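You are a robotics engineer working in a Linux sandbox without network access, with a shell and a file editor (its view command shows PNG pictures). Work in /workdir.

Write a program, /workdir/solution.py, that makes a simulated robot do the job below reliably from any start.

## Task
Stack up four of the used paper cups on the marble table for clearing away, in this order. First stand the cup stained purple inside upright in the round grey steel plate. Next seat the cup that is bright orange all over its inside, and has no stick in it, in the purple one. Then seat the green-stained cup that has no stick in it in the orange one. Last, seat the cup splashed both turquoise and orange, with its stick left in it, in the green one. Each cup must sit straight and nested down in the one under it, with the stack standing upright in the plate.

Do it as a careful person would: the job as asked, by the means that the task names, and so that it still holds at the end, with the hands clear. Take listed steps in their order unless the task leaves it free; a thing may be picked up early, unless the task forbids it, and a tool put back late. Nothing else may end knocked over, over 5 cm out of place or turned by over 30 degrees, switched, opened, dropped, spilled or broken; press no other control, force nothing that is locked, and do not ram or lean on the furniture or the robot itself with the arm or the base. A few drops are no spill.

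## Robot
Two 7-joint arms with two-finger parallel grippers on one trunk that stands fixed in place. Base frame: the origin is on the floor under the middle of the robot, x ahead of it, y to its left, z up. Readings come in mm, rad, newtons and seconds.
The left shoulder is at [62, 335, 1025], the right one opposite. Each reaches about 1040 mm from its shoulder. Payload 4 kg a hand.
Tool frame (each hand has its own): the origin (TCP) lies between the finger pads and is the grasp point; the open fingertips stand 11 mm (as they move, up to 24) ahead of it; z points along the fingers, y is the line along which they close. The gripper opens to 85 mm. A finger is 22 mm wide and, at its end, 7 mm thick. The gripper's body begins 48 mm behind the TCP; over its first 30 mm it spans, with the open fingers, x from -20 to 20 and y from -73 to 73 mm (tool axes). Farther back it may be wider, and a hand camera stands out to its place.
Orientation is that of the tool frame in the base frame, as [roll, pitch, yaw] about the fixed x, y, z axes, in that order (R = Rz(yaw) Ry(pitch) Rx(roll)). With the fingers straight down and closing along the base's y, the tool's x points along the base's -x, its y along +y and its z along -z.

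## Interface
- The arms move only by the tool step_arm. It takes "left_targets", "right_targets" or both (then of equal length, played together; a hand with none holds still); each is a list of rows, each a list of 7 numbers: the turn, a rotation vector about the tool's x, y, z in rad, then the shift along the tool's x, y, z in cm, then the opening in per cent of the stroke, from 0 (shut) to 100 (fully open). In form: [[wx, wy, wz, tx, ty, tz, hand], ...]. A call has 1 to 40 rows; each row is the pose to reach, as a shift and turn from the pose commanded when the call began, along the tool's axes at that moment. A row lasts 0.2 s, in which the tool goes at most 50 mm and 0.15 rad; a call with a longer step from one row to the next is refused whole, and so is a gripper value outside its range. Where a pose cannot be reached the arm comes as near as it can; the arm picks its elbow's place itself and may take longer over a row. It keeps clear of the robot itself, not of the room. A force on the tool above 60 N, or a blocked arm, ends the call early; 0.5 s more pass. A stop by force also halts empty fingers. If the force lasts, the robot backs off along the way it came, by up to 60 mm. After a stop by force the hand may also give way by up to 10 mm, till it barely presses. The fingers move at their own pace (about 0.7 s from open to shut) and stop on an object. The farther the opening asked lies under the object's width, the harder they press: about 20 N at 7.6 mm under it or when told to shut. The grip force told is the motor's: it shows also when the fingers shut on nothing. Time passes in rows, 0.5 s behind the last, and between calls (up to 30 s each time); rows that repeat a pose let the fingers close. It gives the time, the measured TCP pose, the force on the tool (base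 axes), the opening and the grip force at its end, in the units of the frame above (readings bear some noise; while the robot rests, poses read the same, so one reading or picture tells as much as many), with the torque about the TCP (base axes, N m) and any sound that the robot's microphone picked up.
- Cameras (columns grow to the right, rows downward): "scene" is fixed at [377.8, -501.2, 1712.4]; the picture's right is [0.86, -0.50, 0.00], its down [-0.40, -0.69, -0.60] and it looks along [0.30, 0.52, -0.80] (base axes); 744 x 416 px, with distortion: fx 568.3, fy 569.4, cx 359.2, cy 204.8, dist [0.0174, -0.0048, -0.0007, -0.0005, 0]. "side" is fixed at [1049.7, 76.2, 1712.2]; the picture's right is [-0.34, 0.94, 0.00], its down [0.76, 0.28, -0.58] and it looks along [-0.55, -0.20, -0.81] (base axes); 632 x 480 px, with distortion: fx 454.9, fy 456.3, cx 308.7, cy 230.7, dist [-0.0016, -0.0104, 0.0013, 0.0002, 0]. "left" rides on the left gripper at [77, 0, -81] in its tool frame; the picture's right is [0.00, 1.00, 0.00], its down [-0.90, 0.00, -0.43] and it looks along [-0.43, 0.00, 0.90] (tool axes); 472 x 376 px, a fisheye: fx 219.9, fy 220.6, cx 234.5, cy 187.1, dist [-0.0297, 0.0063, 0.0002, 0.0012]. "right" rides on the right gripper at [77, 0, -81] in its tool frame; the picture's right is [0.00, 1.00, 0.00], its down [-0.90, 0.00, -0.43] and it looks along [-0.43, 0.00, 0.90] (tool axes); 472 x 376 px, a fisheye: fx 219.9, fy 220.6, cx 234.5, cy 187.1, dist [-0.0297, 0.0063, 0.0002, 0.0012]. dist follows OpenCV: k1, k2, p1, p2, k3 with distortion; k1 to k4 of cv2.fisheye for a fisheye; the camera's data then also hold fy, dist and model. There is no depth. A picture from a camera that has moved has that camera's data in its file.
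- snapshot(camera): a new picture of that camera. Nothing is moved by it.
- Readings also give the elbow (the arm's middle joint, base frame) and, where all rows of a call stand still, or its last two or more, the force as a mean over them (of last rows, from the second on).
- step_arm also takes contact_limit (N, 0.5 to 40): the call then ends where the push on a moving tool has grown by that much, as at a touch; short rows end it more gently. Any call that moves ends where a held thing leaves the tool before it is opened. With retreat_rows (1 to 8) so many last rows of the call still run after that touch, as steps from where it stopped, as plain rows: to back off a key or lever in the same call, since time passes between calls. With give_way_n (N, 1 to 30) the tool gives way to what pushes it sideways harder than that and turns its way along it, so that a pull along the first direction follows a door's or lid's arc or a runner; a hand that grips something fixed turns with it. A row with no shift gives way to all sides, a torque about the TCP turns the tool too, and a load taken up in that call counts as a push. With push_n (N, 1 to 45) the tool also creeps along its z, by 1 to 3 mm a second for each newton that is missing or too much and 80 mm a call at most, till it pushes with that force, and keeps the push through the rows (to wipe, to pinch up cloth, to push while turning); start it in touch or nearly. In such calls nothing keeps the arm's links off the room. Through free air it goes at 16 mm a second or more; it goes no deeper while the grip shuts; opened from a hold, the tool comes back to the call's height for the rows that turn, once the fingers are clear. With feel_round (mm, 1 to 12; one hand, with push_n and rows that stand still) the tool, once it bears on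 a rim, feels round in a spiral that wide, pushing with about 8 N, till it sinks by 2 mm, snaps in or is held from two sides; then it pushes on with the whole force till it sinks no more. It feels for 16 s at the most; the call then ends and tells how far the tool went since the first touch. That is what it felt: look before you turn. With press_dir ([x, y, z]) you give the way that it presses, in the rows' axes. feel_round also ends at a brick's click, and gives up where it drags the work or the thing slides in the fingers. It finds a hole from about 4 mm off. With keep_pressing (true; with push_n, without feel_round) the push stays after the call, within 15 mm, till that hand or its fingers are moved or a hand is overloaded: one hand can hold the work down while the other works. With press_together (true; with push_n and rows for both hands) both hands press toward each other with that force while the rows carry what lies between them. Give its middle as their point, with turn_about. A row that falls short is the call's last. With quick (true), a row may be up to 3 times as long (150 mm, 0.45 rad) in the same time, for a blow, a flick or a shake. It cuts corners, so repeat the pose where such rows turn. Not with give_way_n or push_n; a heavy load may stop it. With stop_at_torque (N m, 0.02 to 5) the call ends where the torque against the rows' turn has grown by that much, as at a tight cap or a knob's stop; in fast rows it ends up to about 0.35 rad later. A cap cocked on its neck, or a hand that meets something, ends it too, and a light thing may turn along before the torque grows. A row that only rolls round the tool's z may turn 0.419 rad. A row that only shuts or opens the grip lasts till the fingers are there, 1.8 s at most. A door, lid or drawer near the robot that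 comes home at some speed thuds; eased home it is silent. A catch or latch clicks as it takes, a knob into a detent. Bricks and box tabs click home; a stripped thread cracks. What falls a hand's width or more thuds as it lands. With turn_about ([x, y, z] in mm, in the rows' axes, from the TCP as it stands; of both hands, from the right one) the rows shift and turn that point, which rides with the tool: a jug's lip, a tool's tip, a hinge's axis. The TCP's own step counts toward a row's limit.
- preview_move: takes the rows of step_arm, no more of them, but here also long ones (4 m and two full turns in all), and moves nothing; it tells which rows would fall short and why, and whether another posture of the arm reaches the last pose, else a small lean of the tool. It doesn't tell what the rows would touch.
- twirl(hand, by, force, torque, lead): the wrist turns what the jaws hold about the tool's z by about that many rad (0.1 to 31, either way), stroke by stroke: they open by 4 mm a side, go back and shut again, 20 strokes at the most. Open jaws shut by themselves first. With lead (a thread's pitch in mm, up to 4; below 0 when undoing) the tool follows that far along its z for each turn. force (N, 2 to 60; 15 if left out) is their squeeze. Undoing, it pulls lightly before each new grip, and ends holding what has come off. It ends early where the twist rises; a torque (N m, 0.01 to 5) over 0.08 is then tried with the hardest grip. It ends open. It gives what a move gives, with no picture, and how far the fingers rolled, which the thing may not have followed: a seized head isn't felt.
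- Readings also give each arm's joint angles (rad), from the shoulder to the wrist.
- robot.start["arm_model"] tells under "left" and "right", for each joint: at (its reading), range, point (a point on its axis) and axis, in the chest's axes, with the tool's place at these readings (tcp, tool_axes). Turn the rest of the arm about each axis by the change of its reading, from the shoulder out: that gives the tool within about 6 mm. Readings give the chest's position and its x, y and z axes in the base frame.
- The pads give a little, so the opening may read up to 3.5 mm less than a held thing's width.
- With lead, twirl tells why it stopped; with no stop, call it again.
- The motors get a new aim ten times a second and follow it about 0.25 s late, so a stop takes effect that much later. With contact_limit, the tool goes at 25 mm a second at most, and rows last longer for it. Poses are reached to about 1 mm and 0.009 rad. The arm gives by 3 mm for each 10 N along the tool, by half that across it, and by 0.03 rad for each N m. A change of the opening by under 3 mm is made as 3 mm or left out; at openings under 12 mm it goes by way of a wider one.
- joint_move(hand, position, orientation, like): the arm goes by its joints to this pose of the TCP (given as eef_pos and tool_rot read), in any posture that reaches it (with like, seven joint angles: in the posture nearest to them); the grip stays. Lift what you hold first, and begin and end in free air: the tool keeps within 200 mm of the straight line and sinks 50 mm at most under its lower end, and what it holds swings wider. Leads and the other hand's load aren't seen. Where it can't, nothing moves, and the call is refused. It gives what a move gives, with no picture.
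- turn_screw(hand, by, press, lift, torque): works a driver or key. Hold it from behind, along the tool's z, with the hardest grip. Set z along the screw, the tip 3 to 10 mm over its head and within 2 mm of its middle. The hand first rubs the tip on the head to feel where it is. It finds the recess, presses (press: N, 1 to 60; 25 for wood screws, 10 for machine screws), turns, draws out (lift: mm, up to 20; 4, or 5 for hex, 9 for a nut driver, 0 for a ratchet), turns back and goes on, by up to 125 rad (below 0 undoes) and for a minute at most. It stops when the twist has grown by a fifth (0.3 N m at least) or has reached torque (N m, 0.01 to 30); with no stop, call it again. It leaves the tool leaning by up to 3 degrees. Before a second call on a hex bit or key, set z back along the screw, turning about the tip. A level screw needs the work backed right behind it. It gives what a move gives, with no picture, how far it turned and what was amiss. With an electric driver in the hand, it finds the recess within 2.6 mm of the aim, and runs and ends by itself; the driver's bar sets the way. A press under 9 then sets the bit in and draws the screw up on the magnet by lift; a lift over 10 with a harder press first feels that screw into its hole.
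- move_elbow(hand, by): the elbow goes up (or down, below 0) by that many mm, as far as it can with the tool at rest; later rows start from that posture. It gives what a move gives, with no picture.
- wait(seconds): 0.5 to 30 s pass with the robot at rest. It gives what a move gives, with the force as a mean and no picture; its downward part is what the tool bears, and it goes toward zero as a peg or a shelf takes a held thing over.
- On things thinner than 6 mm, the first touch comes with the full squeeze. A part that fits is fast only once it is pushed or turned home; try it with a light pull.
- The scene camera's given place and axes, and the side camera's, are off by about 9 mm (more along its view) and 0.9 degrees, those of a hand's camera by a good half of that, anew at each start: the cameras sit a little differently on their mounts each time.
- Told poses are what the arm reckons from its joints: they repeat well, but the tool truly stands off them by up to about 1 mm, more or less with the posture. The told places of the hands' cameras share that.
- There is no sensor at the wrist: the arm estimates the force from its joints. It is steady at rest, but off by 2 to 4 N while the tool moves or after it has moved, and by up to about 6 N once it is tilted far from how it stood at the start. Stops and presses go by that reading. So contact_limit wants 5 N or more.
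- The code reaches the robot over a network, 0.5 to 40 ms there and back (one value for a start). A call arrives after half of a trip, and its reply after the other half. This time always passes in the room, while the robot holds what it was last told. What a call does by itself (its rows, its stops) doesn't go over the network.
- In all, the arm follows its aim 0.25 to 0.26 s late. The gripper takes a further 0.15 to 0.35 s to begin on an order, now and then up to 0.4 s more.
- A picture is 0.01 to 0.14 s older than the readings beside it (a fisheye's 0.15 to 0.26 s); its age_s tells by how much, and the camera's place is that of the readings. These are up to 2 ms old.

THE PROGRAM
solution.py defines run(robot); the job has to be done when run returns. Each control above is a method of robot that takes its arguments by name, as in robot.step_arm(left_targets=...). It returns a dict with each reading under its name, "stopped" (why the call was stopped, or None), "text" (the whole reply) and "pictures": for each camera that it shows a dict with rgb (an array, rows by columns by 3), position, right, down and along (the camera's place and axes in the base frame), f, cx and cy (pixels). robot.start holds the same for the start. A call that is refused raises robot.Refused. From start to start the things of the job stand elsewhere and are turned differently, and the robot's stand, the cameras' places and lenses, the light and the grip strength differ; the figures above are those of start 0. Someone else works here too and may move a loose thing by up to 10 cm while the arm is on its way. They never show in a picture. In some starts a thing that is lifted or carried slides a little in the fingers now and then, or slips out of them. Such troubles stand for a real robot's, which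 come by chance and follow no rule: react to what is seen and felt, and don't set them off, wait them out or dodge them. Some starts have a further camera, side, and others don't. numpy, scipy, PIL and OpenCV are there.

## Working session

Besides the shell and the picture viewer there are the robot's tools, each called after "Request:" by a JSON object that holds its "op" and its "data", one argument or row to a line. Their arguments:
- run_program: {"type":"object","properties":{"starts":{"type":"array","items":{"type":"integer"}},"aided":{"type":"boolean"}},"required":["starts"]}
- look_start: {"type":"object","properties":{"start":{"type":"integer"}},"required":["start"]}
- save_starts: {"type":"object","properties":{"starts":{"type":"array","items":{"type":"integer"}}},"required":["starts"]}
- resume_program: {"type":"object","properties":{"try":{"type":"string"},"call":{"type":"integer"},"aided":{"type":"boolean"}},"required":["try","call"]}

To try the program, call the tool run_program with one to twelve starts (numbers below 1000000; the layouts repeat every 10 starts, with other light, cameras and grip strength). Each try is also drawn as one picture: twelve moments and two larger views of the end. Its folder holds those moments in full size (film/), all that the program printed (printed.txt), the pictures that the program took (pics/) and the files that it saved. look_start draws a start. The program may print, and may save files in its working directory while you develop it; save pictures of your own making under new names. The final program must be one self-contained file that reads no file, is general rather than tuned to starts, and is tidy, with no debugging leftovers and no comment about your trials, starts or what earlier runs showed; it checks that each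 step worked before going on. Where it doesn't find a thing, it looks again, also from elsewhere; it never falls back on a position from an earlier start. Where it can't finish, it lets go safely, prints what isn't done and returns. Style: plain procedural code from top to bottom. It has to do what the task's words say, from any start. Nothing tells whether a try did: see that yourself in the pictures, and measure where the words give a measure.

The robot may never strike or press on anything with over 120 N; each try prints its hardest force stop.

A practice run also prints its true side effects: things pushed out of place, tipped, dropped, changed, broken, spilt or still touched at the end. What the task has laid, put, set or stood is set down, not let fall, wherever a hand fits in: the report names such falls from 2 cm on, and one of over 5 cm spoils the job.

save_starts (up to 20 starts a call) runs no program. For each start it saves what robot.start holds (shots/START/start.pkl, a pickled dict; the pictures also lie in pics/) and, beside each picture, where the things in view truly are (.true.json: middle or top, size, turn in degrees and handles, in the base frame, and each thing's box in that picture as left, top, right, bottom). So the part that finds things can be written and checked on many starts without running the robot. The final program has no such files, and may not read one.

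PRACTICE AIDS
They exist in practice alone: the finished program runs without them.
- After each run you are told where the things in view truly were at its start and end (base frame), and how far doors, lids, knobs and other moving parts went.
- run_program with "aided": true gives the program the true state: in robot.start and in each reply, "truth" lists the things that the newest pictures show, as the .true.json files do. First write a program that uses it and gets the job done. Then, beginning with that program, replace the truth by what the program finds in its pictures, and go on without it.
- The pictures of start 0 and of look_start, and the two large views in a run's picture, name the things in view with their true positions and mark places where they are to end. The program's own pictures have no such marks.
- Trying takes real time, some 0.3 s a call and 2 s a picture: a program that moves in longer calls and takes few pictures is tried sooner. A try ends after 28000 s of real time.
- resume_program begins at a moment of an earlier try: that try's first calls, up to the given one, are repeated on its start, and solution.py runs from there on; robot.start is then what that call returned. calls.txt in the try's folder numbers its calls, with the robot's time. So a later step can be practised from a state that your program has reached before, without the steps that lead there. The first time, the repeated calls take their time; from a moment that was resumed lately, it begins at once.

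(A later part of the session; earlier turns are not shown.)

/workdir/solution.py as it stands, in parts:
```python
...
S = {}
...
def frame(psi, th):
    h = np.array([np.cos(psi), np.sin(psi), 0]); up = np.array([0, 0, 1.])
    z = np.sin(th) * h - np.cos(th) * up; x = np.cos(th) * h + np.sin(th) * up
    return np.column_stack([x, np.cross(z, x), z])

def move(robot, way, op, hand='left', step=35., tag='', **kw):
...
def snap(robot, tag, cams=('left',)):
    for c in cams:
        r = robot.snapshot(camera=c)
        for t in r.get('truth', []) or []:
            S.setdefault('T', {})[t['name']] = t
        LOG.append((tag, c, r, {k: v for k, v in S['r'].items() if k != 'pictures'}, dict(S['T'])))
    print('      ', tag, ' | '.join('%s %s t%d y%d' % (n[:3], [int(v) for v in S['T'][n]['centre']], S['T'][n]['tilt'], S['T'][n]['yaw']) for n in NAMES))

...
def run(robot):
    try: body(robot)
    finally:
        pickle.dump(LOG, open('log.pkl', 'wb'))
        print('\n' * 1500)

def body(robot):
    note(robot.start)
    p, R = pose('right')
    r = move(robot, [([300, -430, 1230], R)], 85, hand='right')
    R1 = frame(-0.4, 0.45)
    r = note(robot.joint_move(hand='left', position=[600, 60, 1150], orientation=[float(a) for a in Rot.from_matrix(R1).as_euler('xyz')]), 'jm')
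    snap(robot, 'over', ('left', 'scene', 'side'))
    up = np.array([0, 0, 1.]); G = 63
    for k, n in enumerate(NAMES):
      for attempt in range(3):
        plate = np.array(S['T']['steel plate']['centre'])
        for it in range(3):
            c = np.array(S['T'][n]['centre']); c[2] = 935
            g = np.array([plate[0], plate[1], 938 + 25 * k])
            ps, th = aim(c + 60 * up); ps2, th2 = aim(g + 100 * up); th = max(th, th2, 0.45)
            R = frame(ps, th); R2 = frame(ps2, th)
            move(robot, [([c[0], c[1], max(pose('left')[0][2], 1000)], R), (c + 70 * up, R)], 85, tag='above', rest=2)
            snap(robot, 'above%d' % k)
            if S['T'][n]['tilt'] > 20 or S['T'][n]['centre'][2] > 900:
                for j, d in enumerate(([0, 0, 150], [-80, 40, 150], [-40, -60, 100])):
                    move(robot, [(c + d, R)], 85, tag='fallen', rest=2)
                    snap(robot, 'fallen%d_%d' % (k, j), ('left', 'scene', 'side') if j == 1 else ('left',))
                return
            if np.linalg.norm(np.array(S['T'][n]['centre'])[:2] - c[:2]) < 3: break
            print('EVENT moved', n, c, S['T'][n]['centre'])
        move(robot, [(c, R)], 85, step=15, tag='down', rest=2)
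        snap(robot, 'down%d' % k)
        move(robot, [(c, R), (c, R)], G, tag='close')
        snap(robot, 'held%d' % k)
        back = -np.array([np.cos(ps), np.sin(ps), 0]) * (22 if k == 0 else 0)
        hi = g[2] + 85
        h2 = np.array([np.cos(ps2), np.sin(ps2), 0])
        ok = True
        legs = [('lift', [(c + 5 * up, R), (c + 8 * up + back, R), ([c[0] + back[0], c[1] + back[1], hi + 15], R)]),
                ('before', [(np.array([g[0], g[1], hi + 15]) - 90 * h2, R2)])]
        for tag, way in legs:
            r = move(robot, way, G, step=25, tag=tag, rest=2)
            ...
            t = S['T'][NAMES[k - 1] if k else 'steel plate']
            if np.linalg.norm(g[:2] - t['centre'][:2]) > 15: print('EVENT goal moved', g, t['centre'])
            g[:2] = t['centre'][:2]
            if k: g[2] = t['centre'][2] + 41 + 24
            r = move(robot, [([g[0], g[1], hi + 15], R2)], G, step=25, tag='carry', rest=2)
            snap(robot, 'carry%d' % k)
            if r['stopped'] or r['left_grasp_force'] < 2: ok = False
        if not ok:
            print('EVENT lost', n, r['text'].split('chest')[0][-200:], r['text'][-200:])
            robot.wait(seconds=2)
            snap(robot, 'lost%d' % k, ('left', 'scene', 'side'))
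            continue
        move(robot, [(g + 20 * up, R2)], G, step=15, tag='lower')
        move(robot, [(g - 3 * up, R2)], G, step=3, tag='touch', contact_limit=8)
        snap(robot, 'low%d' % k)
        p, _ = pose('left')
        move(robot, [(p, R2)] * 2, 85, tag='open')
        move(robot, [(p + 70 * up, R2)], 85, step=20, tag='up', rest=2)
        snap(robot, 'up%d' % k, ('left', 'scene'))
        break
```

View /workdir/view/a.png

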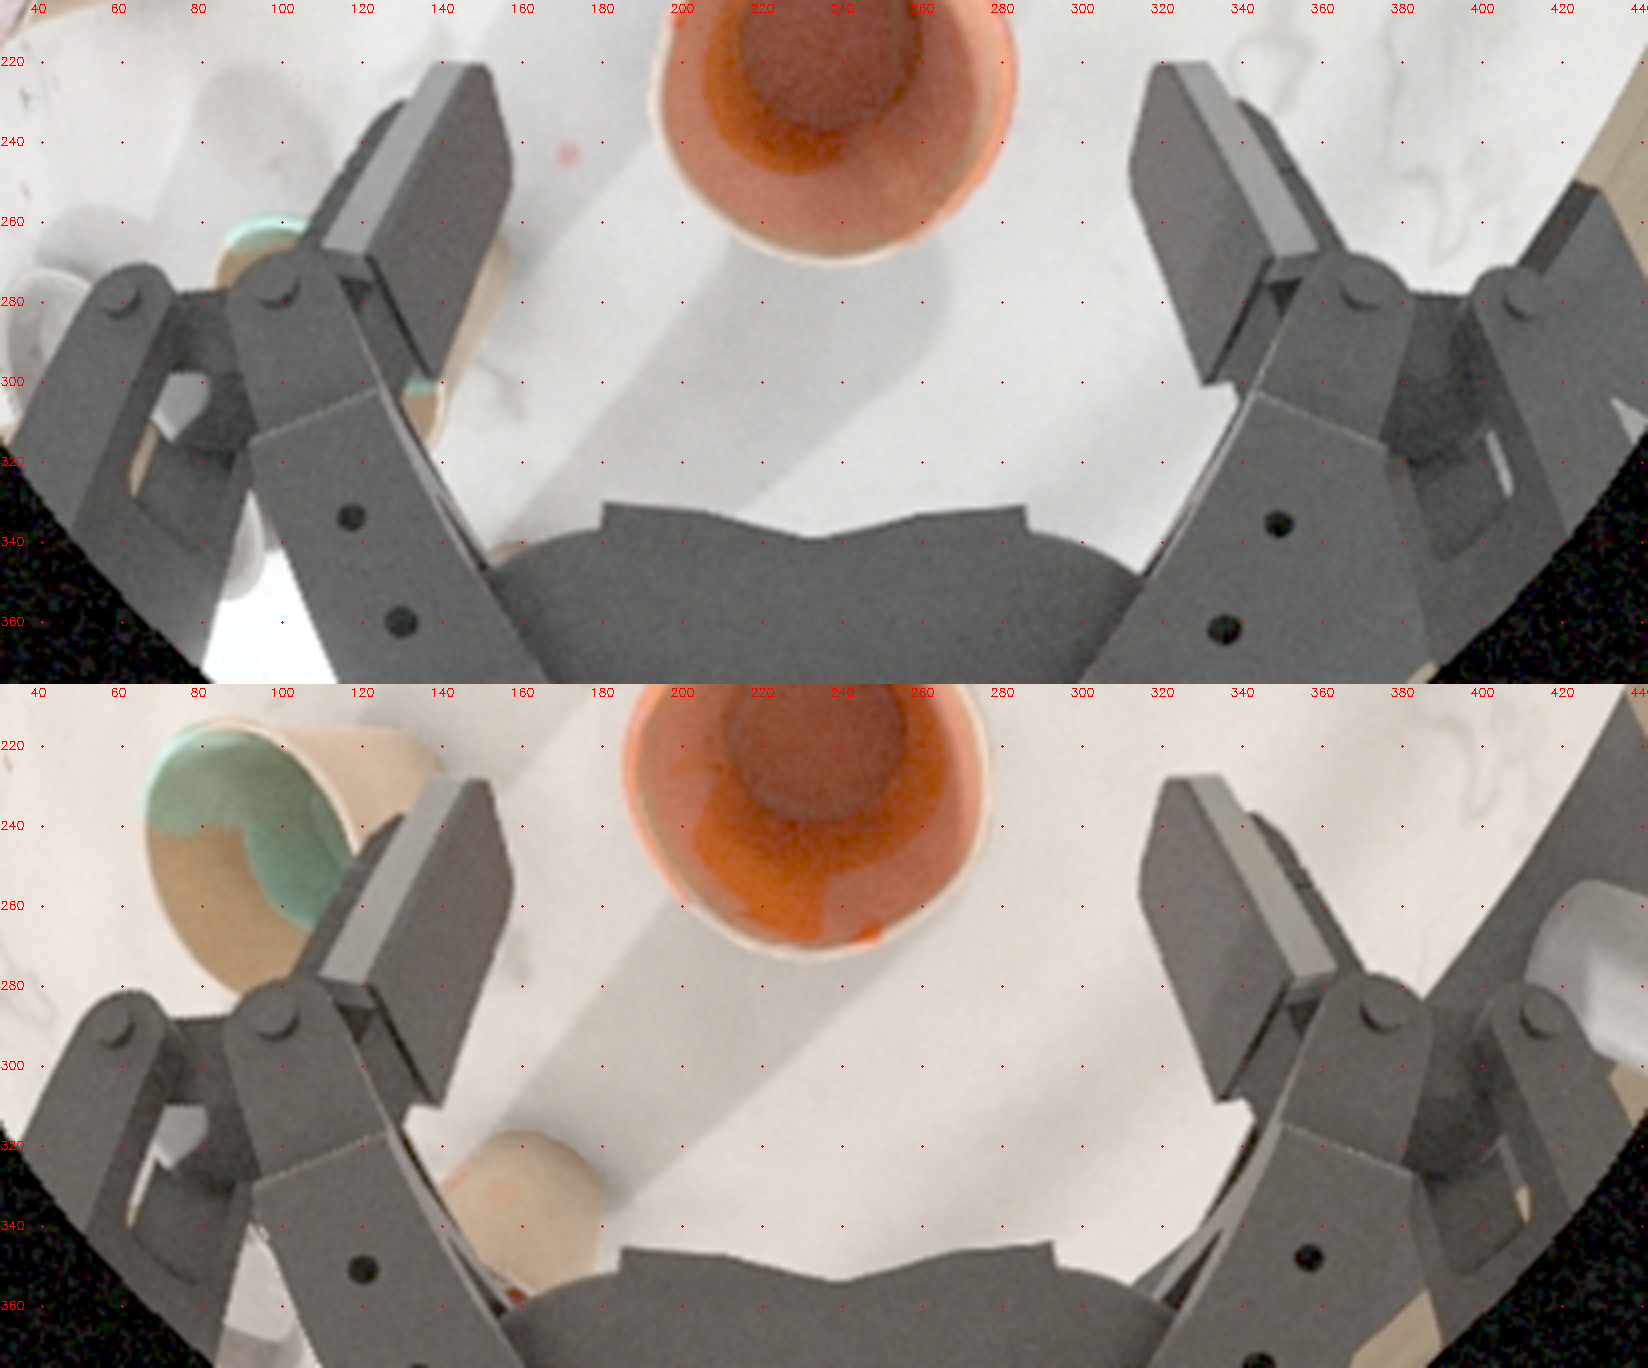

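```bash
cd /workdir && python3 - <<'EOF'
s=open('solution.py').read()
s=s.replace("S = {}\n","S = {}\nOUT = open('out.txt', 'w')\ndef print(*a): OUT.write(' '.join(str(x) for x in a) + '\\n'); OUT.flush()\n",1)
s=s.replace("        print('\\n' * 1500)\n","")
s=s.replace("""        move(robot, [(c, R)], 85, step=15, tag='down', rest=2)
        snap(robot, 'down%d' % k)
        move(robot, [(c, R), (c, R)], G, tag='close')
""","""        move(robot, [(c + 30 * up, R)], 85, step=15, tag='near', rest=4)
        snap(robot, 'near%d' % k)
        if np.linalg.norm(np.array(S['T'][n]['centre'])[:2] - c[:2]) > 3:
            print('EVENT moved late', n, c, S['T'][n]['centre']); continue
        move(robot, [(c, R)], 85, step=15, tag='down', rest=2)
        snap(robot, 'down%d' % k)
        for G in (74, 70.8, 67.6, 64.4):
            r = move(robot, [(c, R), (c, R)], G, tag='close')
            if r['left_grasp_force'] > 4: break
""")
s=s.replace("""    snap(robot, 'over', ('left', 'scene', 'side'))
""","""    snap(robot, 'over', ('left', 'scene', 'side'))
    move(robot, [([660, -110, 1120], frame(-0.6, 0.45))], 85, tag='over', rest=2)
    snap(robot, 'overb')
""")
s=s.replace("for attempt in range(3)","for attempt in range(4)")
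s=s.replace("print('EVENT lost', n, r['text'].split('chest')[0][-200:], r['text'][-200:])","print('EVENT lost', n, r['stopped'], r['text'].split('chest axes')[1][60:], {k: v for k, v in r.items() if 'sound' in k})")
s=s.replace("        move(robot, [(g + 20 * up, R2)], G, step=15, tag='lower')\n","        r = move(robot, [(g + 20 * up, R2)], G, step=15, tag='lower')\n        if r['stopped']: print('EVENT lower', r['stopped'])\n")
open('solution.py','w').write(s)
EOF
```

```text
(no output)
```

Request:
{"op": "run_program", "data": {
  "starts": [10,11,14,15,16,17,18,19,20,21,22,23],
  "aided": true
}}

```text
start 10: the program ran to its end; ended at 111 s after 102 calls; force stops 0; side effects: none; picture: runs/006_start10/film.png
truly, at the start (base frame, mm): purple-stained paper cup middle [793.0, -83.0, 892.0], turned -90.0 degrees; steel plate middle [793.0, 78.0, 861.0], turned -4.0 degrees; orange-stained paper cup middle [655.0, -268.0, 892.0], turned 133.0 degrees; cup purple top [793.0, -84.0, 856.0], turned -90.0 degrees; mint-stained paper cup middle [691.0, -134.0, 892.0], turned 114.0 degrees; cup orange top [655.0, -268.0, 856.0], turned 133.0 degrees; two-tone paper cup middle [570.0, -40.0, 892.0], turned -90.0 degrees; cup front top [691.0, -134.0, 857.0], turned 114.0 degrees; mint-stained stirring stick middle [572.0, -55.0, 910.0], turned -60.0 degrees; scale tare button middle [694.0, 315.0, 869.0], slid to -0.0 (shut 0.0, open 2.0)
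truly, at the end (base frame, mm): purple-stained paper cup middle [797.0, 77.0, 896.0], turned -81.0 degrees; steel plate middle [793.0, 78.0, 861.0], turned -4.0 degrees; orange-stained paper cup middle [796.0, 76.0, 920.0], turned 157.0 degrees; cup purple top [797.0, 76.0, 860.0], turned -81.0 degrees; mint-stained paper cup middle [796.0, 77.0, 950.0], turned 132.0 degrees; cup orange top [797.0, 76.0, 885.0], turned 157.0 degrees; two-tone paper cup middle [796.0, 77.0, 976.0], turned -73.0 degrees; cup front top [797.0, 77.0, 915.0], turned 132.0 degrees; mint-stained stirring stick middle [802.0, 63.0, 995.0], turned -41.0 degrees; clear bottle cap middle [960.0, 78.0, 957.0], turned -90.0 degrees; peach-stained stirring stick middle [942.0, -13.0, 930.0], turned 78.0 degrees; clear bottle middle [960.0, 78.0, 906.0], turned -90.0 degrees; marbled stirring stick middle [841.0, -124.0, 906.0], turned 157.0 degrees; white-tipped stirring stick middle [854.0, -116.0, 896.0], turned 142.0 degrees; pink-stained paper cup middle [853.0, -124.0, 892.0], turned -90.0 degrees; peach-stained paper cup middle [962.0, -40.0, 892.0], turned -90.0 degrees
truly, parts that move: scale tare button slides from 0 (shut) to 2 (open) mm: -0 at the start, -0 to -0 on the way, -0 at the end

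start 11: the program ran to its end; ended at 114 s after 102 calls; force stops 0; side effects: none; picture: runs/006_start11/film.png
truly, at the start (base frame, mm): purple-stained paper cup middle [743.0, 17.0, 892.0], turned -90.0 degrees; steel plate middle [698.0, 211.0, 860.0], turned -24.0 degrees; orange-stained paper cup middle [543.0, -146.0, 892.0], turned 88.0 degrees; cup purple top [743.0, 16.0, 856.0], turned -90.0 degrees; mint-stained paper cup middle [625.0, -35.0, 892.0], turned -160.0 degrees; cup orange top [543.0, -146.0, 856.0], turned 88.0 degrees; two-tone paper cup middle [520.0, 60.0, 892.0], turned -90.0 degrees; cup front top [625.0, -35.0, 857.0], turned -160.0 degrees; mint-stained stirring stick middle [522.0, 45.0, 910.0], turned -60.0 degrees; cream-stained stirring stick middle [759.0, -115.0, 903.0], turned 179.0 degrees; cream-stained paper cup middle [771.0, -120.0, 892.0], turned -90.0 degrees; scale tare button middle [644.0, 415.0, 869.0], slid to -0.0 (shut 0.0, open 2.0); marbled stirring stick middle [791.0, -24.0, 906.0], turned 157.0 degrees
truly, at the end (base frame, mm): purple-stained paper cup middle [703.0, 221.0, 895.0], turned -69.0 degrees; steel plate middle [698.0, 211.0, 860.0], turned -24.0 degrees; orange-stained paper cup middle [702.0, 220.0, 919.0], turned 129.0 degrees; cup purple top [703.0, 220.0, 859.0], turned -69.0 degrees; mint-stained paper cup middle [703.0, 220.0, 949.0], turned -138.0 degrees; cup orange top [702.0, 221.0, 884.0], turned 129.0 degrees; two-tone paper cup middle [703.0, 220.0, 973.0], turned -69.0 degrees; cup front top [703.0, 221.0, 914.0], turned -138.0 degrees; mint-stained stirring stick middle [710.0, 206.0, 991.0], turned -41.0 degrees; clear bottle cap middle [910.0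, 178.0, 957.0], turned -90.0 degrees; peach-stained stirring stick middle [892.0, 87.0, 930.0], turned 78.0 degrees; clear bottle middle [910.0, 178.0, 906.0], turned -90.0 degrees; scale tare button middle [644.0, 415.0, 869.0], slid to -0.0 (shut 0.0, open 2.0); marbled stirring stick middle [791.0, -24.0, 906.0], turned 157.0 degrees; white-tipped stirring stick middle [804.0, -16.0, 896.0], turned 142.0 degrees; pink-stained paper cup middle [803.0, -24.0, 892.0], turned -90.0 degrees
truly, parts that move: scale tare button slides from 0 (shut) to 2 (open) mm: -0 at the start, -0 to -0 on the way, -0 at the end

start 14: the program ran to its end; ended at 127 s after 121 calls; force stops 0; side effects: none; picture: runs/006_start14/film.png
truly, at the start (base frame, mm): purple-stained paper cup middle [743.0, -83.0, 892.0], turned -90.0 degrees; steel plate middle [712.0, 78.0, 860.0], turned -92.0 degrees; orange-stained paper cup middle [568.0, -264.0, 892.0], turned 13.0 degrees; cup purple top [743.0, -84.0, 856.0], turned -90.0 degrees; mint-stained paper cup middle [644.0, -116.0, 892.0], turned -90.0 degrees; cup orange top [568.0, -264.0, 856.0], turned 13.0 degrees; two-tone paper cup middle [520.0, -40.0, 892.0], turned -90.0 degrees; cup front top [644.0, -116.0, 857.0], turned -90.0 degrees; mint-stained stirring stick middle [522.0, -55.0, 910.0], turned -60.0 degrees
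truly, at the end (base frame, mm): purple-stained paper cup middle [714.0, 80.0, 895.0], turned -86.0 degrees; steel plate middle [712.0, 78.0, 860.0], turned -92.0 degrees; orange-stained paper cup middle [714.0, 81.0, 919.0], turned 41.0 degrees; cup purple top [714.0, 80.0, 859.0], turned -86.0 degrees; mint-stained paper cup middle [714.0, 80.0, 949.0], turned -73.0 degrees; cup orange top [714.0, 80.0, 884.0], turned 41.0 degrees; two-tone paper cup middle [714.0, 81.0, 975.0], turned -72.0 degrees; cup front top [714.0, 80.0, 914.0], turned -73.0 degrees; mint-stained stirring stick middle [720.0, 67.0, 993.0], turned -43.0 degrees; clear bottle cap middle [910.0, 78.0, 957.0], turned -90.0 degrees; peach-stained stirring stick middle [892.0, -13.0, 930.0], turned 78.0 degrees; clear bottle middle [910.0, 78.0, 906.0], turned -90.0 degrees; marbled stirring stick middle [791.0, -124.0, 906.0], turned 157.0 degrees; white-tipped stirring stick middle [804.0, -116.0, 896.0], turned 142.0 degrees; pink-stained paper cup middle [803.0, -124.0, 892.0], turned -90.0 degrees; peach-stained paper cup middle [912.0, -40.0, 892.0], turned -90.0 degrees
truly, parts that move: scale tare button slides from 0 (shut) to 2 (open) mm: -0 at the start, -0 to -0 on the way, -0 at the end

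start 15: the program ran to its end; ended at 109 s after 102 calls; force stops 0; side effects: none; picture: runs/006_start15/film.png
truly, at the start (base frame, mm): purple-stained paper cup middle [743.0, -33.0, 892.0], turned -90.0 degrees; steel plate middle [687.0, 136.0, 860.0], turned -86.0 degrees; orange-stained paper cup middle [592.0, -229.0, 892.0], turned -87.0 degrees; cup purple top [743.0, -34.0, 856.0], turned -90.0 degrees; mint-stained paper cup middle [634.0, -87.0, 892.0], turned -124.0 degrees; cup orange top [592.0, -228.0, 856.0], turned -87.0 degrees; two-tone paper cup middle [520.0, 10.0, 892.0], turned -90.0 degrees; cup front top [634.0, -87.0, 857.0], turned -124.0 degrees; mint-stained stirring stick middle [522.0, -5.0, 910.0], turned -60.0 degrees; cream-stained stirring stick middle [759.0, -165.0, 903.0], turned 179.0 degrees; cream-stained paper cup middle [771.0, -170.0, 892.0], turned -90.0 degrees
truly, at the end (base frame, mm): purple-stained paper cup middle [689.0, 136.0, 895.0], turned -81.0 degrees; steel plate middle [687.0, 136.0, 860.0], turned -86.0 degrees; orange-stained paper cup middle [688.0, 136.0, 920.0], turned -60.0 degrees; cup purple top [689.0, 136.0, 859.0], turned -81.0 degrees; mint-stained paper cup middle [688.0, 136.0, 949.0], turned -106.0 degrees; cup orange top [688.0, 136.0, 884.0], turned -60.0 degrees; two-tone paper cup middle [688.0, 137.0, 975.0], turned -72.0 degrees; cup front top [688.0, 136.0, 915.0], turned -106.0 degrees; mint-stained stirring stick middle [694.0, 123.0, 992.0], turned -42.0 degrees; clear bottle cap middle [910.0, 128.0, 957.0], turned -90.0 degrees; peach-stained stirring stick middle [892.0, 37.0, 930.0], turned 78.0 degrees; clear bottle middle [910.0, 128.0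, 906.0], turned -90.0 degrees; marbled stirring stick middle [791.0, -74.0, 906.0], turned 157.0 degrees; white-tipped stirring stick middle [804.0, -66.0, 896.0], turned 142.0 degrees; pink-stained paper cup middle [803.0, -74.0, 892.0], turned -90.0 degrees; scale tare button middle [644.0, 365.0, 869.0], slid to -0.0 (shut 0.0, open 2.0)
truly, parts that move: scale tare button slides from 0 (shut) to 2 (open) mm: -0 at the start, -0 to -0 on the way, -0 at the end

start 16: the program ran to its end; ended at 115 s after 102 calls; force stops 0; side effects: none; picture: runs/006_start16/film.png
truly, at the start (base frame, mm): purple-stained paper cup middle [793.0, -33.0, 892.0], turned -90.0 degrees; steel plate middle [710.0, 173.0, 860.0], turned 163.0 degrees; orange-stained paper cup middle [627.0, -263.0, 892.0], turned -146.0 degrees; cup purple top [793.0, -34.0, 856.0], turned -90.0 degrees; mint-stained paper cup middle [635.0, -106.0, 892.0], turned -54.0 degrees; cup orange top [627.0, -263.0, 856.0], turned -146.0 degrees; two-tone paper cup middle [570.0, 10.0, 892.0], turned -90.0 degrees; cup front top [635.0, -106.0, 857.0], turned -54.0 degrees; mint-stained stirring stick middle [572.0, -5.0, 910.0], turned -60.0 degrees
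truly, at the end (base frame, mm): purple-stained paper cup middle [711.0, 173.0, 895.0], turned -79.0 degrees; steel plate middle [710.0, 173.0, 860.0], turned 163.0 degrees; orange-stained paper cup middle [711.0, 173.0, 918.0], turned -114.0 degrees; cup purple top [711.0, 173.0, 859.0], turned -79.0 degrees; mint-stained paper cup middle [711.0, 173.0, 948.0], turned -31.0 degrees; cup orange top [711.0, 173.0, 883.0], turned -114.0 degrees; two-tone paper cup middle [711.0, 174.0, 974.0], turned -72.0 degrees; cup front top [711.0, 173.0, 913.0], turned -31.0 degrees; mint-stained stirring stick middle [717.0, 160.0, 992.0], turned -42.0 degrees; clear bottle cap middle [960.0, 128.0, 957.0], turned -90.0 degrees; scale tare button middle [694.0, 365.0, 869.0], slid to -0.0 (shut 0.0, open 2.0); peach-stained stirring stick middle [942.0, 37.0, 930.0], turned 78.0 degrees; clear bottle middle [960.0, 128.0, 906.0], turned -90.0 degrees; marbled stirring stick middle [841.0, -74.0, 906.0], turned 157.0 degrees; white-tipped stirring stick middle [854.0, -66.0, 896.0], turned 142.0 degrees; scale middle [780.0, 420.0, 859.0], turned -90.0 degrees
truly, parts that move: scale tare button slides from 0 (shut) to 2 (open) mm: -0 at the start, -0 to -0 on the way, -0 at the end

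start 17: the program ran to its end; ended at 128 s after 117 calls; force stops 0; side effects: none; picture: runs/006_start17/film.png
truly, at the start (base frame, mm): purple-stained paper cup middle [743.0, -33.0, 892.0], turned -90.0 degrees; steel plate middle [726.0, 197.0, 860.0], turned -124.0 degrees; orange-stained paper cup middle [668.0, -191.0, 892.0], turned 102.0 degrees; cup purple top [743.0, -34.0, 856.0], turned -90.0 degrees; mint-stained paper cup middle [625.0, -44.0, 892.0], turned -61.0 degrees; cup orange top [668.0, -191.0, 856.0], turned 102.0 degrees; two-tone paper cup middle [520.0, 10.0, 892.0], turned -90.0 degrees; cup front top [625.0, -44.0, 857.0], turned -61.0 degrees; mint-stained stirring stick middle [522.0, -5.0, 910.0], turned -60.0 degrees; scale tare button middle [644.0, 365.0, 869.0], slid to -0.0 (shut 0.0, open 2.0)
truly, at the end (base frame, mm): purple-stained paper cup middle [728.0, 214.0, 895.0], turned -69.0 degrees; steel plate middle [726.0, 197.0, 860.0], turned -124.0 degrees; orange-stained paper cup middle [728.0, 214.0, 921.0], turned 141.0 degrees; cup purple top [728.0, 214.0, 859.0], turned -69.0 degrees; mint-stained paper cup middle [729.0, 214.0, 950.0], turned -39.0 degrees; cup orange top [728.0, 214.0, 886.0], turned 141.0 degrees; two-tone paper cup middle [729.0, 213.0, 977.0], turned -67.0 degrees; cup front top [728.0, 215.0, 916.0], turned -39.0 degrees; mint-stained stirring stick middle [737.0, 200.0, 994.0], turned -39.0 degrees; clear bottle cap middle [910.0, 128.0, 957.0], turned -90.0 degrees; scale tare button middle [644.0, 365.0, 869.0], slid to -0.0 (shut 0.0, open 2.0); clear bottle middle [910.0, 128.0, 906.0], turned -90.0 degrees; peach-stained stirring stick middle [892.0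, 37.0, 930.0], turned 78.0 degrees; scale middle [730.0, 420.0, 859.0], turned -90.0 degrees; peach-stained paper cup middle [912.0, 10.0, 892.0], turned -90.0 degrees; marbled stirring stick middle [791.0, -74.0, 906.0], turned 157.0 degrees
truly, parts that move: scale tare button slides from 0 (shut) to 2 (open) mm: -0 at the start, -0 to -0 on the way, -0 at the end

start 18: the program ran to its end; ended at 110 s after 102 calls; force stops 0; side effects: none; picture: runs/006_start18/film.png
truly, at the start (base frame, mm): purple-stained paper cup middle [793.0, 17.0, 892.0], turned -90.0 degrees; steel plate middle [738.0, 233.0, 860.0], turned 69.0 degrees; orange-stained paper cup middle [652.0, -163.0, 892.0], turned -50.0 degrees; cup purple top [793.0, 16.0, 856.0], turned -90.0 degrees; mint-stained paper cup middle [695.0, -16.0, 892.0], turned -90.0 degrees; cup orange top [652.0, -163.0, 856.0], turned -50.0 degrees; two-tone paper cup middle [570.0, 60.0, 892.0], turned -90.0 degrees; cup front top [694.0, -16.0, 857.0], turned -90.0 degrees; mint-stained stirring stick middle [572.0, 45.0, 910.0], turned -60.0 degrees; scale tare button middle [694.0, 415.0, 869.0], slid to -0.0 (shut 0.0, open 2.0)
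truly, at the end (base frame, mm): purple-stained paper cup middle [739.0, 231.0, 895.0], turned -73.0 degrees; steel plate middle [738.0, 233.0, 860.0], turned 69.0 degrees; orange-stained paper cup middle [739.0, 232.0, 918.0], turned -19.0 degrees; cup purple top [738.0, 231.0, 859.0], turned -73.0 degrees; mint-stained paper cup middle [738.0, 232.0, 947.0], turned -70.0 degrees; cup orange top [738.0, 231.0, 883.0], turned -19.0 degrees; two-tone paper cup middle [738.0, 232.0, 973.0], turned -69.0 degrees; cup front top [737.0, 231.0, 912.0], turned -70.0 degrees; mint-stained stirring stick middle [745.0, 219.0, 991.0], turned -40.0 degrees; clear bottle cap middle [960.0, 178.0, 957.0], turned -90.0 degrees; scale tare button middle [694.0, 415.0, 869.0], slid to -0.0 (shut 0.0, open 2.0); peach-stained stirring stick middle [942.0, 87.0, 930.0], turned 78.0 degrees; clear bottle middle [960.0, 178.0, 906.0], turned -90.0 degrees; scale middle [780.0, 470.0, 859.0], turned -90.0 degrees; marbled stirring stick middle [841.0, -24.0, 906.0], turned 157.0 degrees; white-tipped stirring stick middle [854.0, -16.0, 896.0], turned 142.0 degrees
truly, parts that move: scale tare button slides from 0 (shut) to 2 (open) mm: -0 at the start, -0 to -0 on the way, -0 at the end

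start 19: the program ran to its end; ended at 113 s after 102 calls; force stops 0; side effects: none; picture: runs/006_start19/film.png
truly, at the start (base frame, mm): purple-stained paper cup middle [793.0, 17.0, 892.0], turned -90.0 degrees; steel plate middle [778.0, 236.0, 860.0], turned -151.0 degrees; orange-stained paper cup middle [595.0, -217.0, 892.0], turned -123.0 degrees; cup purple top [793.0, 16.0, 856.0], turned -90.0 degrees; mint-stained paper cup middle [675.0, 7.0, 892.0], turned -154.0 degrees; cup orange top [595.0, -216.0, 856.0], turned -123.0 degrees; two-tone paper cup middle [570.0, 60.0, 892.0], turned -90.0 degrees; cup front top [675.0, 7.0, 857.0], turned -154.0 degrees; mint-stained stirring stick middle [572.0, 45.0, 910.0], turned -60.0 degrees
truly, at the end (base frame, mm): purple-stained paper cup middle [774.0, 232.0, 895.0], turned -75.0 degrees; steel plate middle [778.0, 236.0, 860.0], turned -151.0 degrees; orange-stained paper cup middle [774.0, 232.0, 918.0], turned -93.0 degrees; cup purple top [774.0, 232.0, 859.0], turned -75.0 degrees; mint-stained paper cup middle [774.0, 232.0, 945.0], turned -129.0 degrees; cup orange top [774.0, 232.0, 882.0], turned -93.0 degrees; two-tone paper cup middle [774.0, 232.0, 971.0], turned -69.0 degrees; cup front top [775.0, 232.0, 910.0], turned -129.0 degrees; mint-stained stirring stick middle [781.0, 220.0, 989.0], turned -37.0 degrees; clear bottle cap middle [960.0, 178.0, 957.0], turned -90.0 degrees; peach-stained stirring stick middle [942.0, 87.0, 930.0], turned 78.0 degrees; clear bottle middle [960.0, 178.0, 906.0], turned -90.0 degrees; scale tare button middle [694.0, 415.0, 869.0], slid to -0.0 (shut 0.0, open 2.0); marbled stirring stick middle [841.0, -24.0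, 906.0], turned 157.0 degrees; white-tipped stirring stick middle [854.0, -16.0, 896.0], turned 142.0 degrees; scale middle [780.0, 470.0, 859.0], turned -90.0 degrees
truly, parts that move: scale tare button slides from 0 (shut) to 2 (open) mm: -0 at the start, -0 to -0 on the way, -0 at the end

start 20: the program ran to its end; ended at 134 s after 134 calls; force stops 0; side effects: none; picture: runs/006_start20/film.png
truly, at the start (base frame, mm): purple-stained paper cup middle [793.0, -83.0, 892.0], turned -90.0 degrees; steel plate middle [793.0, 78.0, 861.0], turned -4.0 degrees; orange-stained paper cup middle [655.0, -268.0, 892.0], turned 133.0 degrees; cup purple top [793.0, -84.0, 856.0], turned -90.0 degrees; mint-stained paper cup middle [691.0, -134.0, 892.0], turned 114.0 degrees; cup orange top [655.0, -268.0, 856.0], turned 133.0 degrees; two-tone paper cup middle [570.0, -40.0, 892.0], turned -90.0 degrees; cup front top [691.0, -134.0, 857.0], turned 114.0 degrees; mint-stained stirring stick middle [572.0, -55.0, 910.0], turned -60.0 degrees; scale tare button middle [694.0, 315.0, 869.0], slid to -0.0 (shut 0.0, open 2.0)
truly, at the end (base frame, mm): purple-stained paper cup middle [794.0, 77.0, 895.0], turned -82.0 degrees; steel plate middle [793.0, 78.0, 861.0], turned -4.0 degrees; orange-stained paper cup middle [793.0, 77.0, 920.0], turned 160.0 degrees; cup purple top [794.0, 77.0, 860.0], turned -82.0 degrees; mint-stained paper cup middle [793.0, 77.0, 950.0], turned 132.0 degrees; cup orange top [794.0, 77.0, 884.0], turned 160.0 degrees; two-tone paper cup middle [793.0, 77.0, 977.0], turned -73.0 degrees; cup front top [794.0, 77.0, 915.0], turned 132.0 degrees; mint-stained stirring stick middle [799.0, 64.0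, 995.0], turned -42.0 degrees; clear bottle cap middle [960.0, 78.0, 957.0], turned -90.0 degrees; peach-stained stirring stick middle [942.0, -13.0, 930.0], turned 78.0 degrees; clear bottle middle [960.0, 78.0, 906.0], turned -90.0 degrees; marbled stirring stick middle [840.0, -128.0, 906.0], turned 163.0 degrees; white-tipped stirring stick middle [853.0, -117.0, 896.0], turned 144.0 degrees; pink-stained paper cup middle [853.0, -125.0, 892.0], turned -88.0 degrees; peach-stained paper cup middle [962.0, -40.0, 892.0], turned -90.0 degrees
truly, parts that move: scale tare button slides from 0 (shut) to 2 (open) mm: -0 at the start, -0 to -0 on the way, -0 at the end

start 21: the program ran to its end; ended at 112 s after 103 calls; force stops 0; side effects: none; picture: runs/006_start21/film.png
truly, at the start (base frame, mm): purple-stained paper cup middle [743.0, 17.0, 892.0], turned -90.0 degrees; steel plate middle [698.0, 211.0, 860.0], turned -24.0 degrees; orange-stained paper cup middle [543.0, -146.0, 892.0], turned 88.0 degrees; cup purple top [743.0, 16.0, 856.0], turned -90.0 degrees; mint-stained paper cup middle [625.0, -35.0, 892.0], turned -160.0 degrees; cup orange top [543.0, -146.0, 856.0], turned 88.0 degrees; two-tone paper cup middle [520.0, 60.0, 892.0], turned -90.0 degrees; cup front top [625.0, -35.0, 857.0], turned -160.0 degrees; mint-stained stirring stick middle [522.0, 45.0, 910.0], turned -60.0 degrees; cream-stained stirring stick middle [759.0, -115.0, 903.0], turned 179.0 degrees; cream-stained paper cup middle [771.0, -120.0, 892.0], turned -90.0 degrees
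truly, at the end (base frame, mm): purple-stained paper cup middle [700.0, 209.0, 895.0], turned -77.0 degrees; steel plate middle [698.0, 211.0, 860.0], turned -24.0 degrees; orange-stained paper cup middle [700.0, 209.0, 918.0], turned 122.0 degrees; cup purple top [700.0, 209.0, 859.0], turned -77.0 degrees; mint-stained paper cup middle [701.0, 209.0, 948.0], turned -137.0 degrees; cup orange top [700.0, 209.0, 883.0], turned 122.0 degrees; two-tone paper cup middle [701.0, 208.0, 973.0], turned -70.0 degrees; cup front top [701.0, 209.0, 914.0], turned -137.0 degrees; mint-stained stirring stick middle [708.0, 195.0, 991.0], turned -39.0 degrees; clear bottle cap middle [910.0, 178.0, 957.0], turned -90.0 degrees; peach-stained stirring stick middle [892.0, 87.0, 930.0], turned 78.0 degrees; clear bottle middle [910.0, 178.0, 906.0], turned -90.0 degrees; scale tare button middle [644.0, 415.0, 869.0], slid to -0.0 (shut 0.0, open 2.0); marbled stirring stick middle [791.0, -24.0, 906.0], turned 157.0 degrees; white-tipped stirring stick middle [804.0, -16.0, 896.0], turned 142.0 degrees; pink-stained paper cup middle [803.0, -24.0, 892.0], turned -90.0 degrees
truly, parts that move: scale tare button slides from 0 (shut) to 2 (open) mm: -0 at the start, -0 to -0 on the way, -0 at the end

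start 22: the program ran to its end; ended at 113 s after 105 calls; force stops 0; side effects: none; picture: runs/006_start22/film.png
truly, at the start (base frame, mm): purple-stained paper cup middle [693.0, 17.0, 892.0], turned -90.0 degrees; steel plate middle [552.0, 270.0, 860.0], turned -9.0 degrees; orange-stained paper cup middle [516.0, -130.0, 892.0], turned 51.0 degrees; cup purple top [693.0, 16.0, 856.0], turned -90.0 degrees; mint-stained paper cup middle [595.0, -16.0, 892.0], turned -90.0 degrees; cup orange top [516.0, -130.0, 856.0], turned 51.0 degrees; two-tone paper cup middle [470.0, 60.0, 892.0], turned -90.0 degrees; cup front top [594.0, -16.0, 857.0], turned -90.0 degrees; mint-stained stirring stick middle [472.0, 45.0, 910.0], turned -60.0 degrees
truly, at the end (base frame, mm): purple-stained paper cup middle [554.0, 265.0, 895.0], turned -70.0 degrees; steel plate middle [552.0, 270.0, 860.0], turned -9.0 degrees; orange-stained paper cup middle [554.0, 265.0, 919.0], turned 94.0 degrees; cup purple top [554.0, 265.0, 859.0], turned -70.0 degrees; mint-stained paper cup middle [554.0, 264.0, 947.0], turned -67.0 degrees; cup orange top [555.0, 265.0, 884.0], turned 94.0 degrees; two-tone paper cup middle [554.0, 264.0, 973.0], turned -65.0 degrees; cup front top [554.0, 264.0, 912.0], turned -67.0 degrees; mint-stained stirring stick middle [562.0, 251.0, 991.0], turned -35.0 degrees; scale tare button middle [594.0, 415.0, 869.0], slid to -0.0 (shut 0.0, open 2.0); scale middle [680.0, 470.0, 859.0], turned -90.0 degrees; clear bottle cap middle [860.0, 178.0, 957.0], turned -90.0 degrees; clear bottle middle [860.0, 178.0, 906.0], turned -90.0 degrees; peach-stained stirring stick middle [842.0, 87.0, 930.0], turned 78.0 degrees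; marbled stirring stick middle [741.0, -24.0, 906.0], turned 157.0 degrees; white-tipped stirring stick middle [754.0, -16.0, 896.0], turned 142.0 degrees
truly, parts that move: scale tare button slides from 0 (shut) to 2 (open) mm: -0 at the start, -0 to -0 on the way, -0 at the end

start 23: the program ran to its end; ended at 112 s after 102 calls; force stops 0; side effects: none; picture: runs/006_start23/film.png
truly, at the start (base frame, mm): purple-stained paper cup middle [743.0, 17.0, 892.0], turned -90.0 degrees; steel plate middle [528.0, 226.0, 860.0], turned 157.0 degrees; orange-stained paper cup middle [587.0, -245.0, 892.0], turned 164.0 degrees; cup purple top [743.0, 16.0, 856.0], turned -90.0 degrees; mint-stained paper cup middle [623.0, -47.0, 892.0], turned -1.0 degrees; cup orange top [587.0, -245.0, 856.0], turned 164.0 degrees; two-tone paper cup middle [520.0, 60.0, 892.0], turned -90.0 degrees; cup front top [623.0, -47.0, 857.0], turned -1.0 degrees; mint-stained stirring stick middle [522.0, 45.0, 910.0], turned -60.0 degrees
truly, at the end (base frame, mm): purple-stained paper cup middle [528.0, 226.0, 895.0], turned -76.0 degrees; steel plate middle [528.0, 226.0, 860.0], turned 157.0 degrees; orange-stained paper cup middle [527.0, 227.0, 916.0], turned -164.0 degrees; cup purple top [528.0, 226.0, 859.0], turned -76.0 degrees; mint-stained paper cup middle [528.0, 228.0, 950.0], turned 17.0 degrees; cup orange top [528.0, 226.0, 881.0], turned -164.0 degrees; two-tone paper cup middle [528.0, 229.0, 976.0], turned -72.0 degrees; cup front top [528.0, 226.0, 916.0], turned 17.0 degrees; mint-stained stirring stick middle [535.0, 215.0, 994.0], turned -40.0 degrees; scale tare button middle [644.0, 415.0, 869.0], slid to -0.0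 (shut 0.0, open 2.0); scale middle [730.0, 470.0, 859.0], turned -90.0 degrees; clear bottle cap middle [910.0, 178.0, 957.0], turned -90.0 degrees; marbled stirring stick middle [791.0, -24.0, 906.0], turned 157.0 degrees; white-tipped stirring stick middle [804.0, -16.0, 896.0], turned 142.0 degrees; peach-stained stirring stick middle [892.0, 87.0, 930.0], turned 78.0 degrees; pink-stained paper cup middle [803.0, -24.0, 892.0], turned -90.0 degrees
truly, parts that move: scale tare button slides from 0 (shut) to 2 (open) mm: -0 at the start, -0 to -0 on the way, -0 at the end
```

```bash
cd /workdir; d=$(ls runs | tail -1 | cut -c1-3); grep EVENT runs/${d}_*/out.txt | cut -c1-200
```

```text
runs/006_start14/out.txt:EVENT lost purple-stained paper cup stopped in row 4 (left hand): the held thing left the tool; the commanded pose is now the measured one d in row 4 (left hand): the held thi
runs/006_start14/out.txt:EVENT moved late orange-stained paper cup [ 568. -264.  935.] [657.0, -257.0, 892.0]
runs/006_start17/out.txt:EVENT lost orange-stained paper cup stopped in row 2 (left hand): the held thing left the tool; the commanded pose is now the measured one 
runs/006_start17/out.txt:EVENT goal moved [ 726.  197. 1013.] [729.0, 214.0, 950.0]
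runs/006_start20/out.txt:EVENT lost purple-stained paper cup stopped in row 2 (left hand): the held thing left the tool; the commanded pose is now the measured one d in row 2 (left hand): the held thi
runs/006_start20/out.txt:EVENT moved purple-stained paper cup [794. -83. 935.] [794.0, -86.0, 892.0]
runs/006_start20/out.txt:EVENT lost orange-stained paper cup stopped in row 4 (left hand): the held thing left the tool; the commanded pose is now the measured one d in row 4 (left hand): the held thi
runs/006_start22/out.txt:EVENT moved late orange-stained paper cup [ 516. -130.  935.] [468.0, -162.0, 892.0]
```

```bash
cd /workdir; for s in 14 17 20; do echo "== $s"; grep -B5 -A2 "EVENT lost" runs/006_start$s/out.txt | grep -v "^--" | sed -E 's/\[-?3\.1[0-9]*, [^]]*\]//; s/\| min.*//; s/stopped in row ([0-9]+).*/STOP \1/' | cut -c1-130; done; grep -E "^ +(carry2|low2|up2)" runs/006_start23/out.txt | cut -c1-120;  for s in 10 11 14 15 16 17 18 19 20 21 22 23; do echo -n "$s: "; grep -B2 -E "^ +held" runs/006_start$s/out.txt | grep close | awk '{for(i=1;i<=NF;i++) if($i=="op" && $(i+2)>1) printf "%s/%s ", $(i+1), $(i+2)}'; echo -n " tilts "; grep -E "^ +carry" runs/006_start$s/out.txt | awk -F'|' '{k=substr($1,13,1); split($(k+1),a," t"); printf "%s ", a[length(a)]+0}'; echo; done
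```

```text
== 14
close 19.9 [742.9, -82.9, 934.9]  F [0.1, -0.4, 2.5] op 74.5 0.1 None
close 20.8 [743.3, -82.7, 935.3]  F [0.4, -1.0, 1.8] op 72.0 10.7 None
       held0 pur [744, -83, 892] t0 y-90 | ora [568, -264, 892] t0 y13 
lift 22.2 [723.7, -71.5, 979.0]  F [0.5, -1.4, 2.3] op 71.6 0.1 STOP 4
       lift0 pur [738, -79, 892] t0 y-91 | ora [568, -264, 892] t0 y13 
EVENT lost purple-stained paper cup STOP 4
       lost0 pur [738, -79, 892] t0 y-91 | ora [568, -264, 892] t0 y13 
above 26.2 [737.9, -79.1, 1005.3]  F [0.1, -1.4, 1.7] op 85.3 0.1 None
== 17
close 48.8 [668.2, -191.0, 935.2]  F [0.6, -0.3, 1.3] op 73.9 0.1 None
close 50.2 [668.0, -191.3, 935.9]  F [-0.6, -0.3, 3.0] op 70.7 17.1 None
       held1 pur [727, 198, 895] t0 y-75 | ora [668, -191, 892] t0 y103 
lift 50.9 [668.4, -190.5, 940.3]  F [0.2, 0.6, 1.1] op 72.3 1.7 STOP 2
       lift1 pur [727, 198, 895] t0 y-75 | ora [668, -190, 892] t0 y103 
EVENT lost orange-stained paper cup STOP 2
STOP 2
       lost1 pur [727, 198, 895] t0 y-75 | ora [668, -190, 892] t0 y103 
== 20
close 22.0 [793.1, -82.4, 934.9]  F [-0.3, 1.7, 1.9] op 74.4 0.0 None
close 23.2 [792.5, -83.2, 935.6]  F [0.6, 1.0, 0.3] op 70.8 16.1 None
       held0 pur [794, -83, 892] t0 y-90 | ora [655, -268, 892] t0 y133 
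lift 24.2 [792.0, -82.5, 941.1]  F [0.0, 0.3, 1.6] op 72.4 3.1 STOP 2
       lift0 pur [794, -83, 892] t0 y-90 | ora [655, -268, 892] t0 y133 
EVENT lost purple-stained paper cup STOP 2
       lost0 pur [794, -83, 892] t0 y-90 | ora [655, -268, 892] t0 y133 
above 28.4 [793.5, -82.5, 1005.5]  F [-0.2, 2.2, -0.1] op 84.8 0.1 None
close 57.7 [655.4, -267.9, 935.3]  F [-0.1, 0.1, 0.0] op 74.4 0.1 None
close 58.6 [654.3, -268.1, 935.0]  F [-0.8, 1.8, 1.9] op 71.6 11.5 None
       held1 pur [793, 78, 895] t1 y-83 | ora [654, -268, 892] t0 y133 
lift 60.0 [655.5, -266.9, 985.4]  F [0.3, 0.0, 0.7] op 71.2 0.1 STOP 4
       lift1 pur [793, 78, 895] t1 y-83 | ora [655, -267, 892] t0 y133 
EVENT lost orange-stained paper cup STOP 4
       lost1 pur [793, 78, 895] t1 y-83 | ora [655, -267, 892] t0 y133 
above 64.0 [655.4, -266.9, 1004.8]  F [-0.8, 0.5, -0.5] op 85.2 0.1 None
       carry2 pur [529, 229, 895] t0 y-76 | ora [528, 229, 917] t2 y-163 | min [528, 229, 1044] t1 y20 | two [520, 60, 8
       low2 pur [528, 226, 895] t0 y-76 | ora [527, 226, 916] t1 y-164 | min [528, 228, 950] t2 y18 | two [520, 60, 892]
       up2 pur [528, 226, 895] t0 y-76 | ora [527, 226, 916] t1 y-164 | min [528, 228, 950] t2 y18 | two [520, 60, 892] 
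10: 71.2/8.3 72.0/1.5 71.2/9.3 73.2/6.9 69.9/4.7  tilts 0 0 0 0 
11: 71.0/9.3 72.9/3.9 72.2/11.4 73.7/6.6 69.4/5.7  tilts 0 3 0 6 
14: 72.0/10.7 69.8/9.0 70.6/7.3 73.1/8.0 69.5/6.1  tilts 2 3 0 0 
15: 72.1/1.6 70.7/9.8 72.1/1.9 71.1/10.3 73.4/7.1 69.7/5.4  tilts 0 0 0 0 
16: 70.5/10.3 71.6/1.2 70.9/8.4 73.9/7.3 69.5/5.2  tilts 0 0 1 0 
17: 72.0/1.5 71.0/8.7 70.7/17.1 72.3/1.9 71.0/8.8 73.3/6.1 70.1/4.8  tilts 0 2 8 1 
18: 70.8/8.9 70.4/8.4 73.2/4.7 70.0/4.6  tilts 0 0 1 1 
19: 72.0/1.5 71.2/6.1 73.2/3.0 72.5/9.2 73.6/5.9 70.0/4.3  tilts 0 3 1 0 
20: 70.8/16.1 71.6/1.5 70.8/7.8 71.6/11.5 71.2/8.7 73.6/6.5 70.0/4.4  tilts 1 1 0 0 
21: 70.9/8.7 72.8/2.8 72.4/11.7 73.6/5.5 69.9/3.4 69.2/12.3  tilts 0 1 0 0 
22: 70.7/8.9 73.1/4.3 73.1/6.4 69.7/5.6  tilts 0 0 1 0 
23: 70.4/11.9 69.2/4.9 73.2/4.5 69.2/7.2  tilts 3 0 1 0 
```

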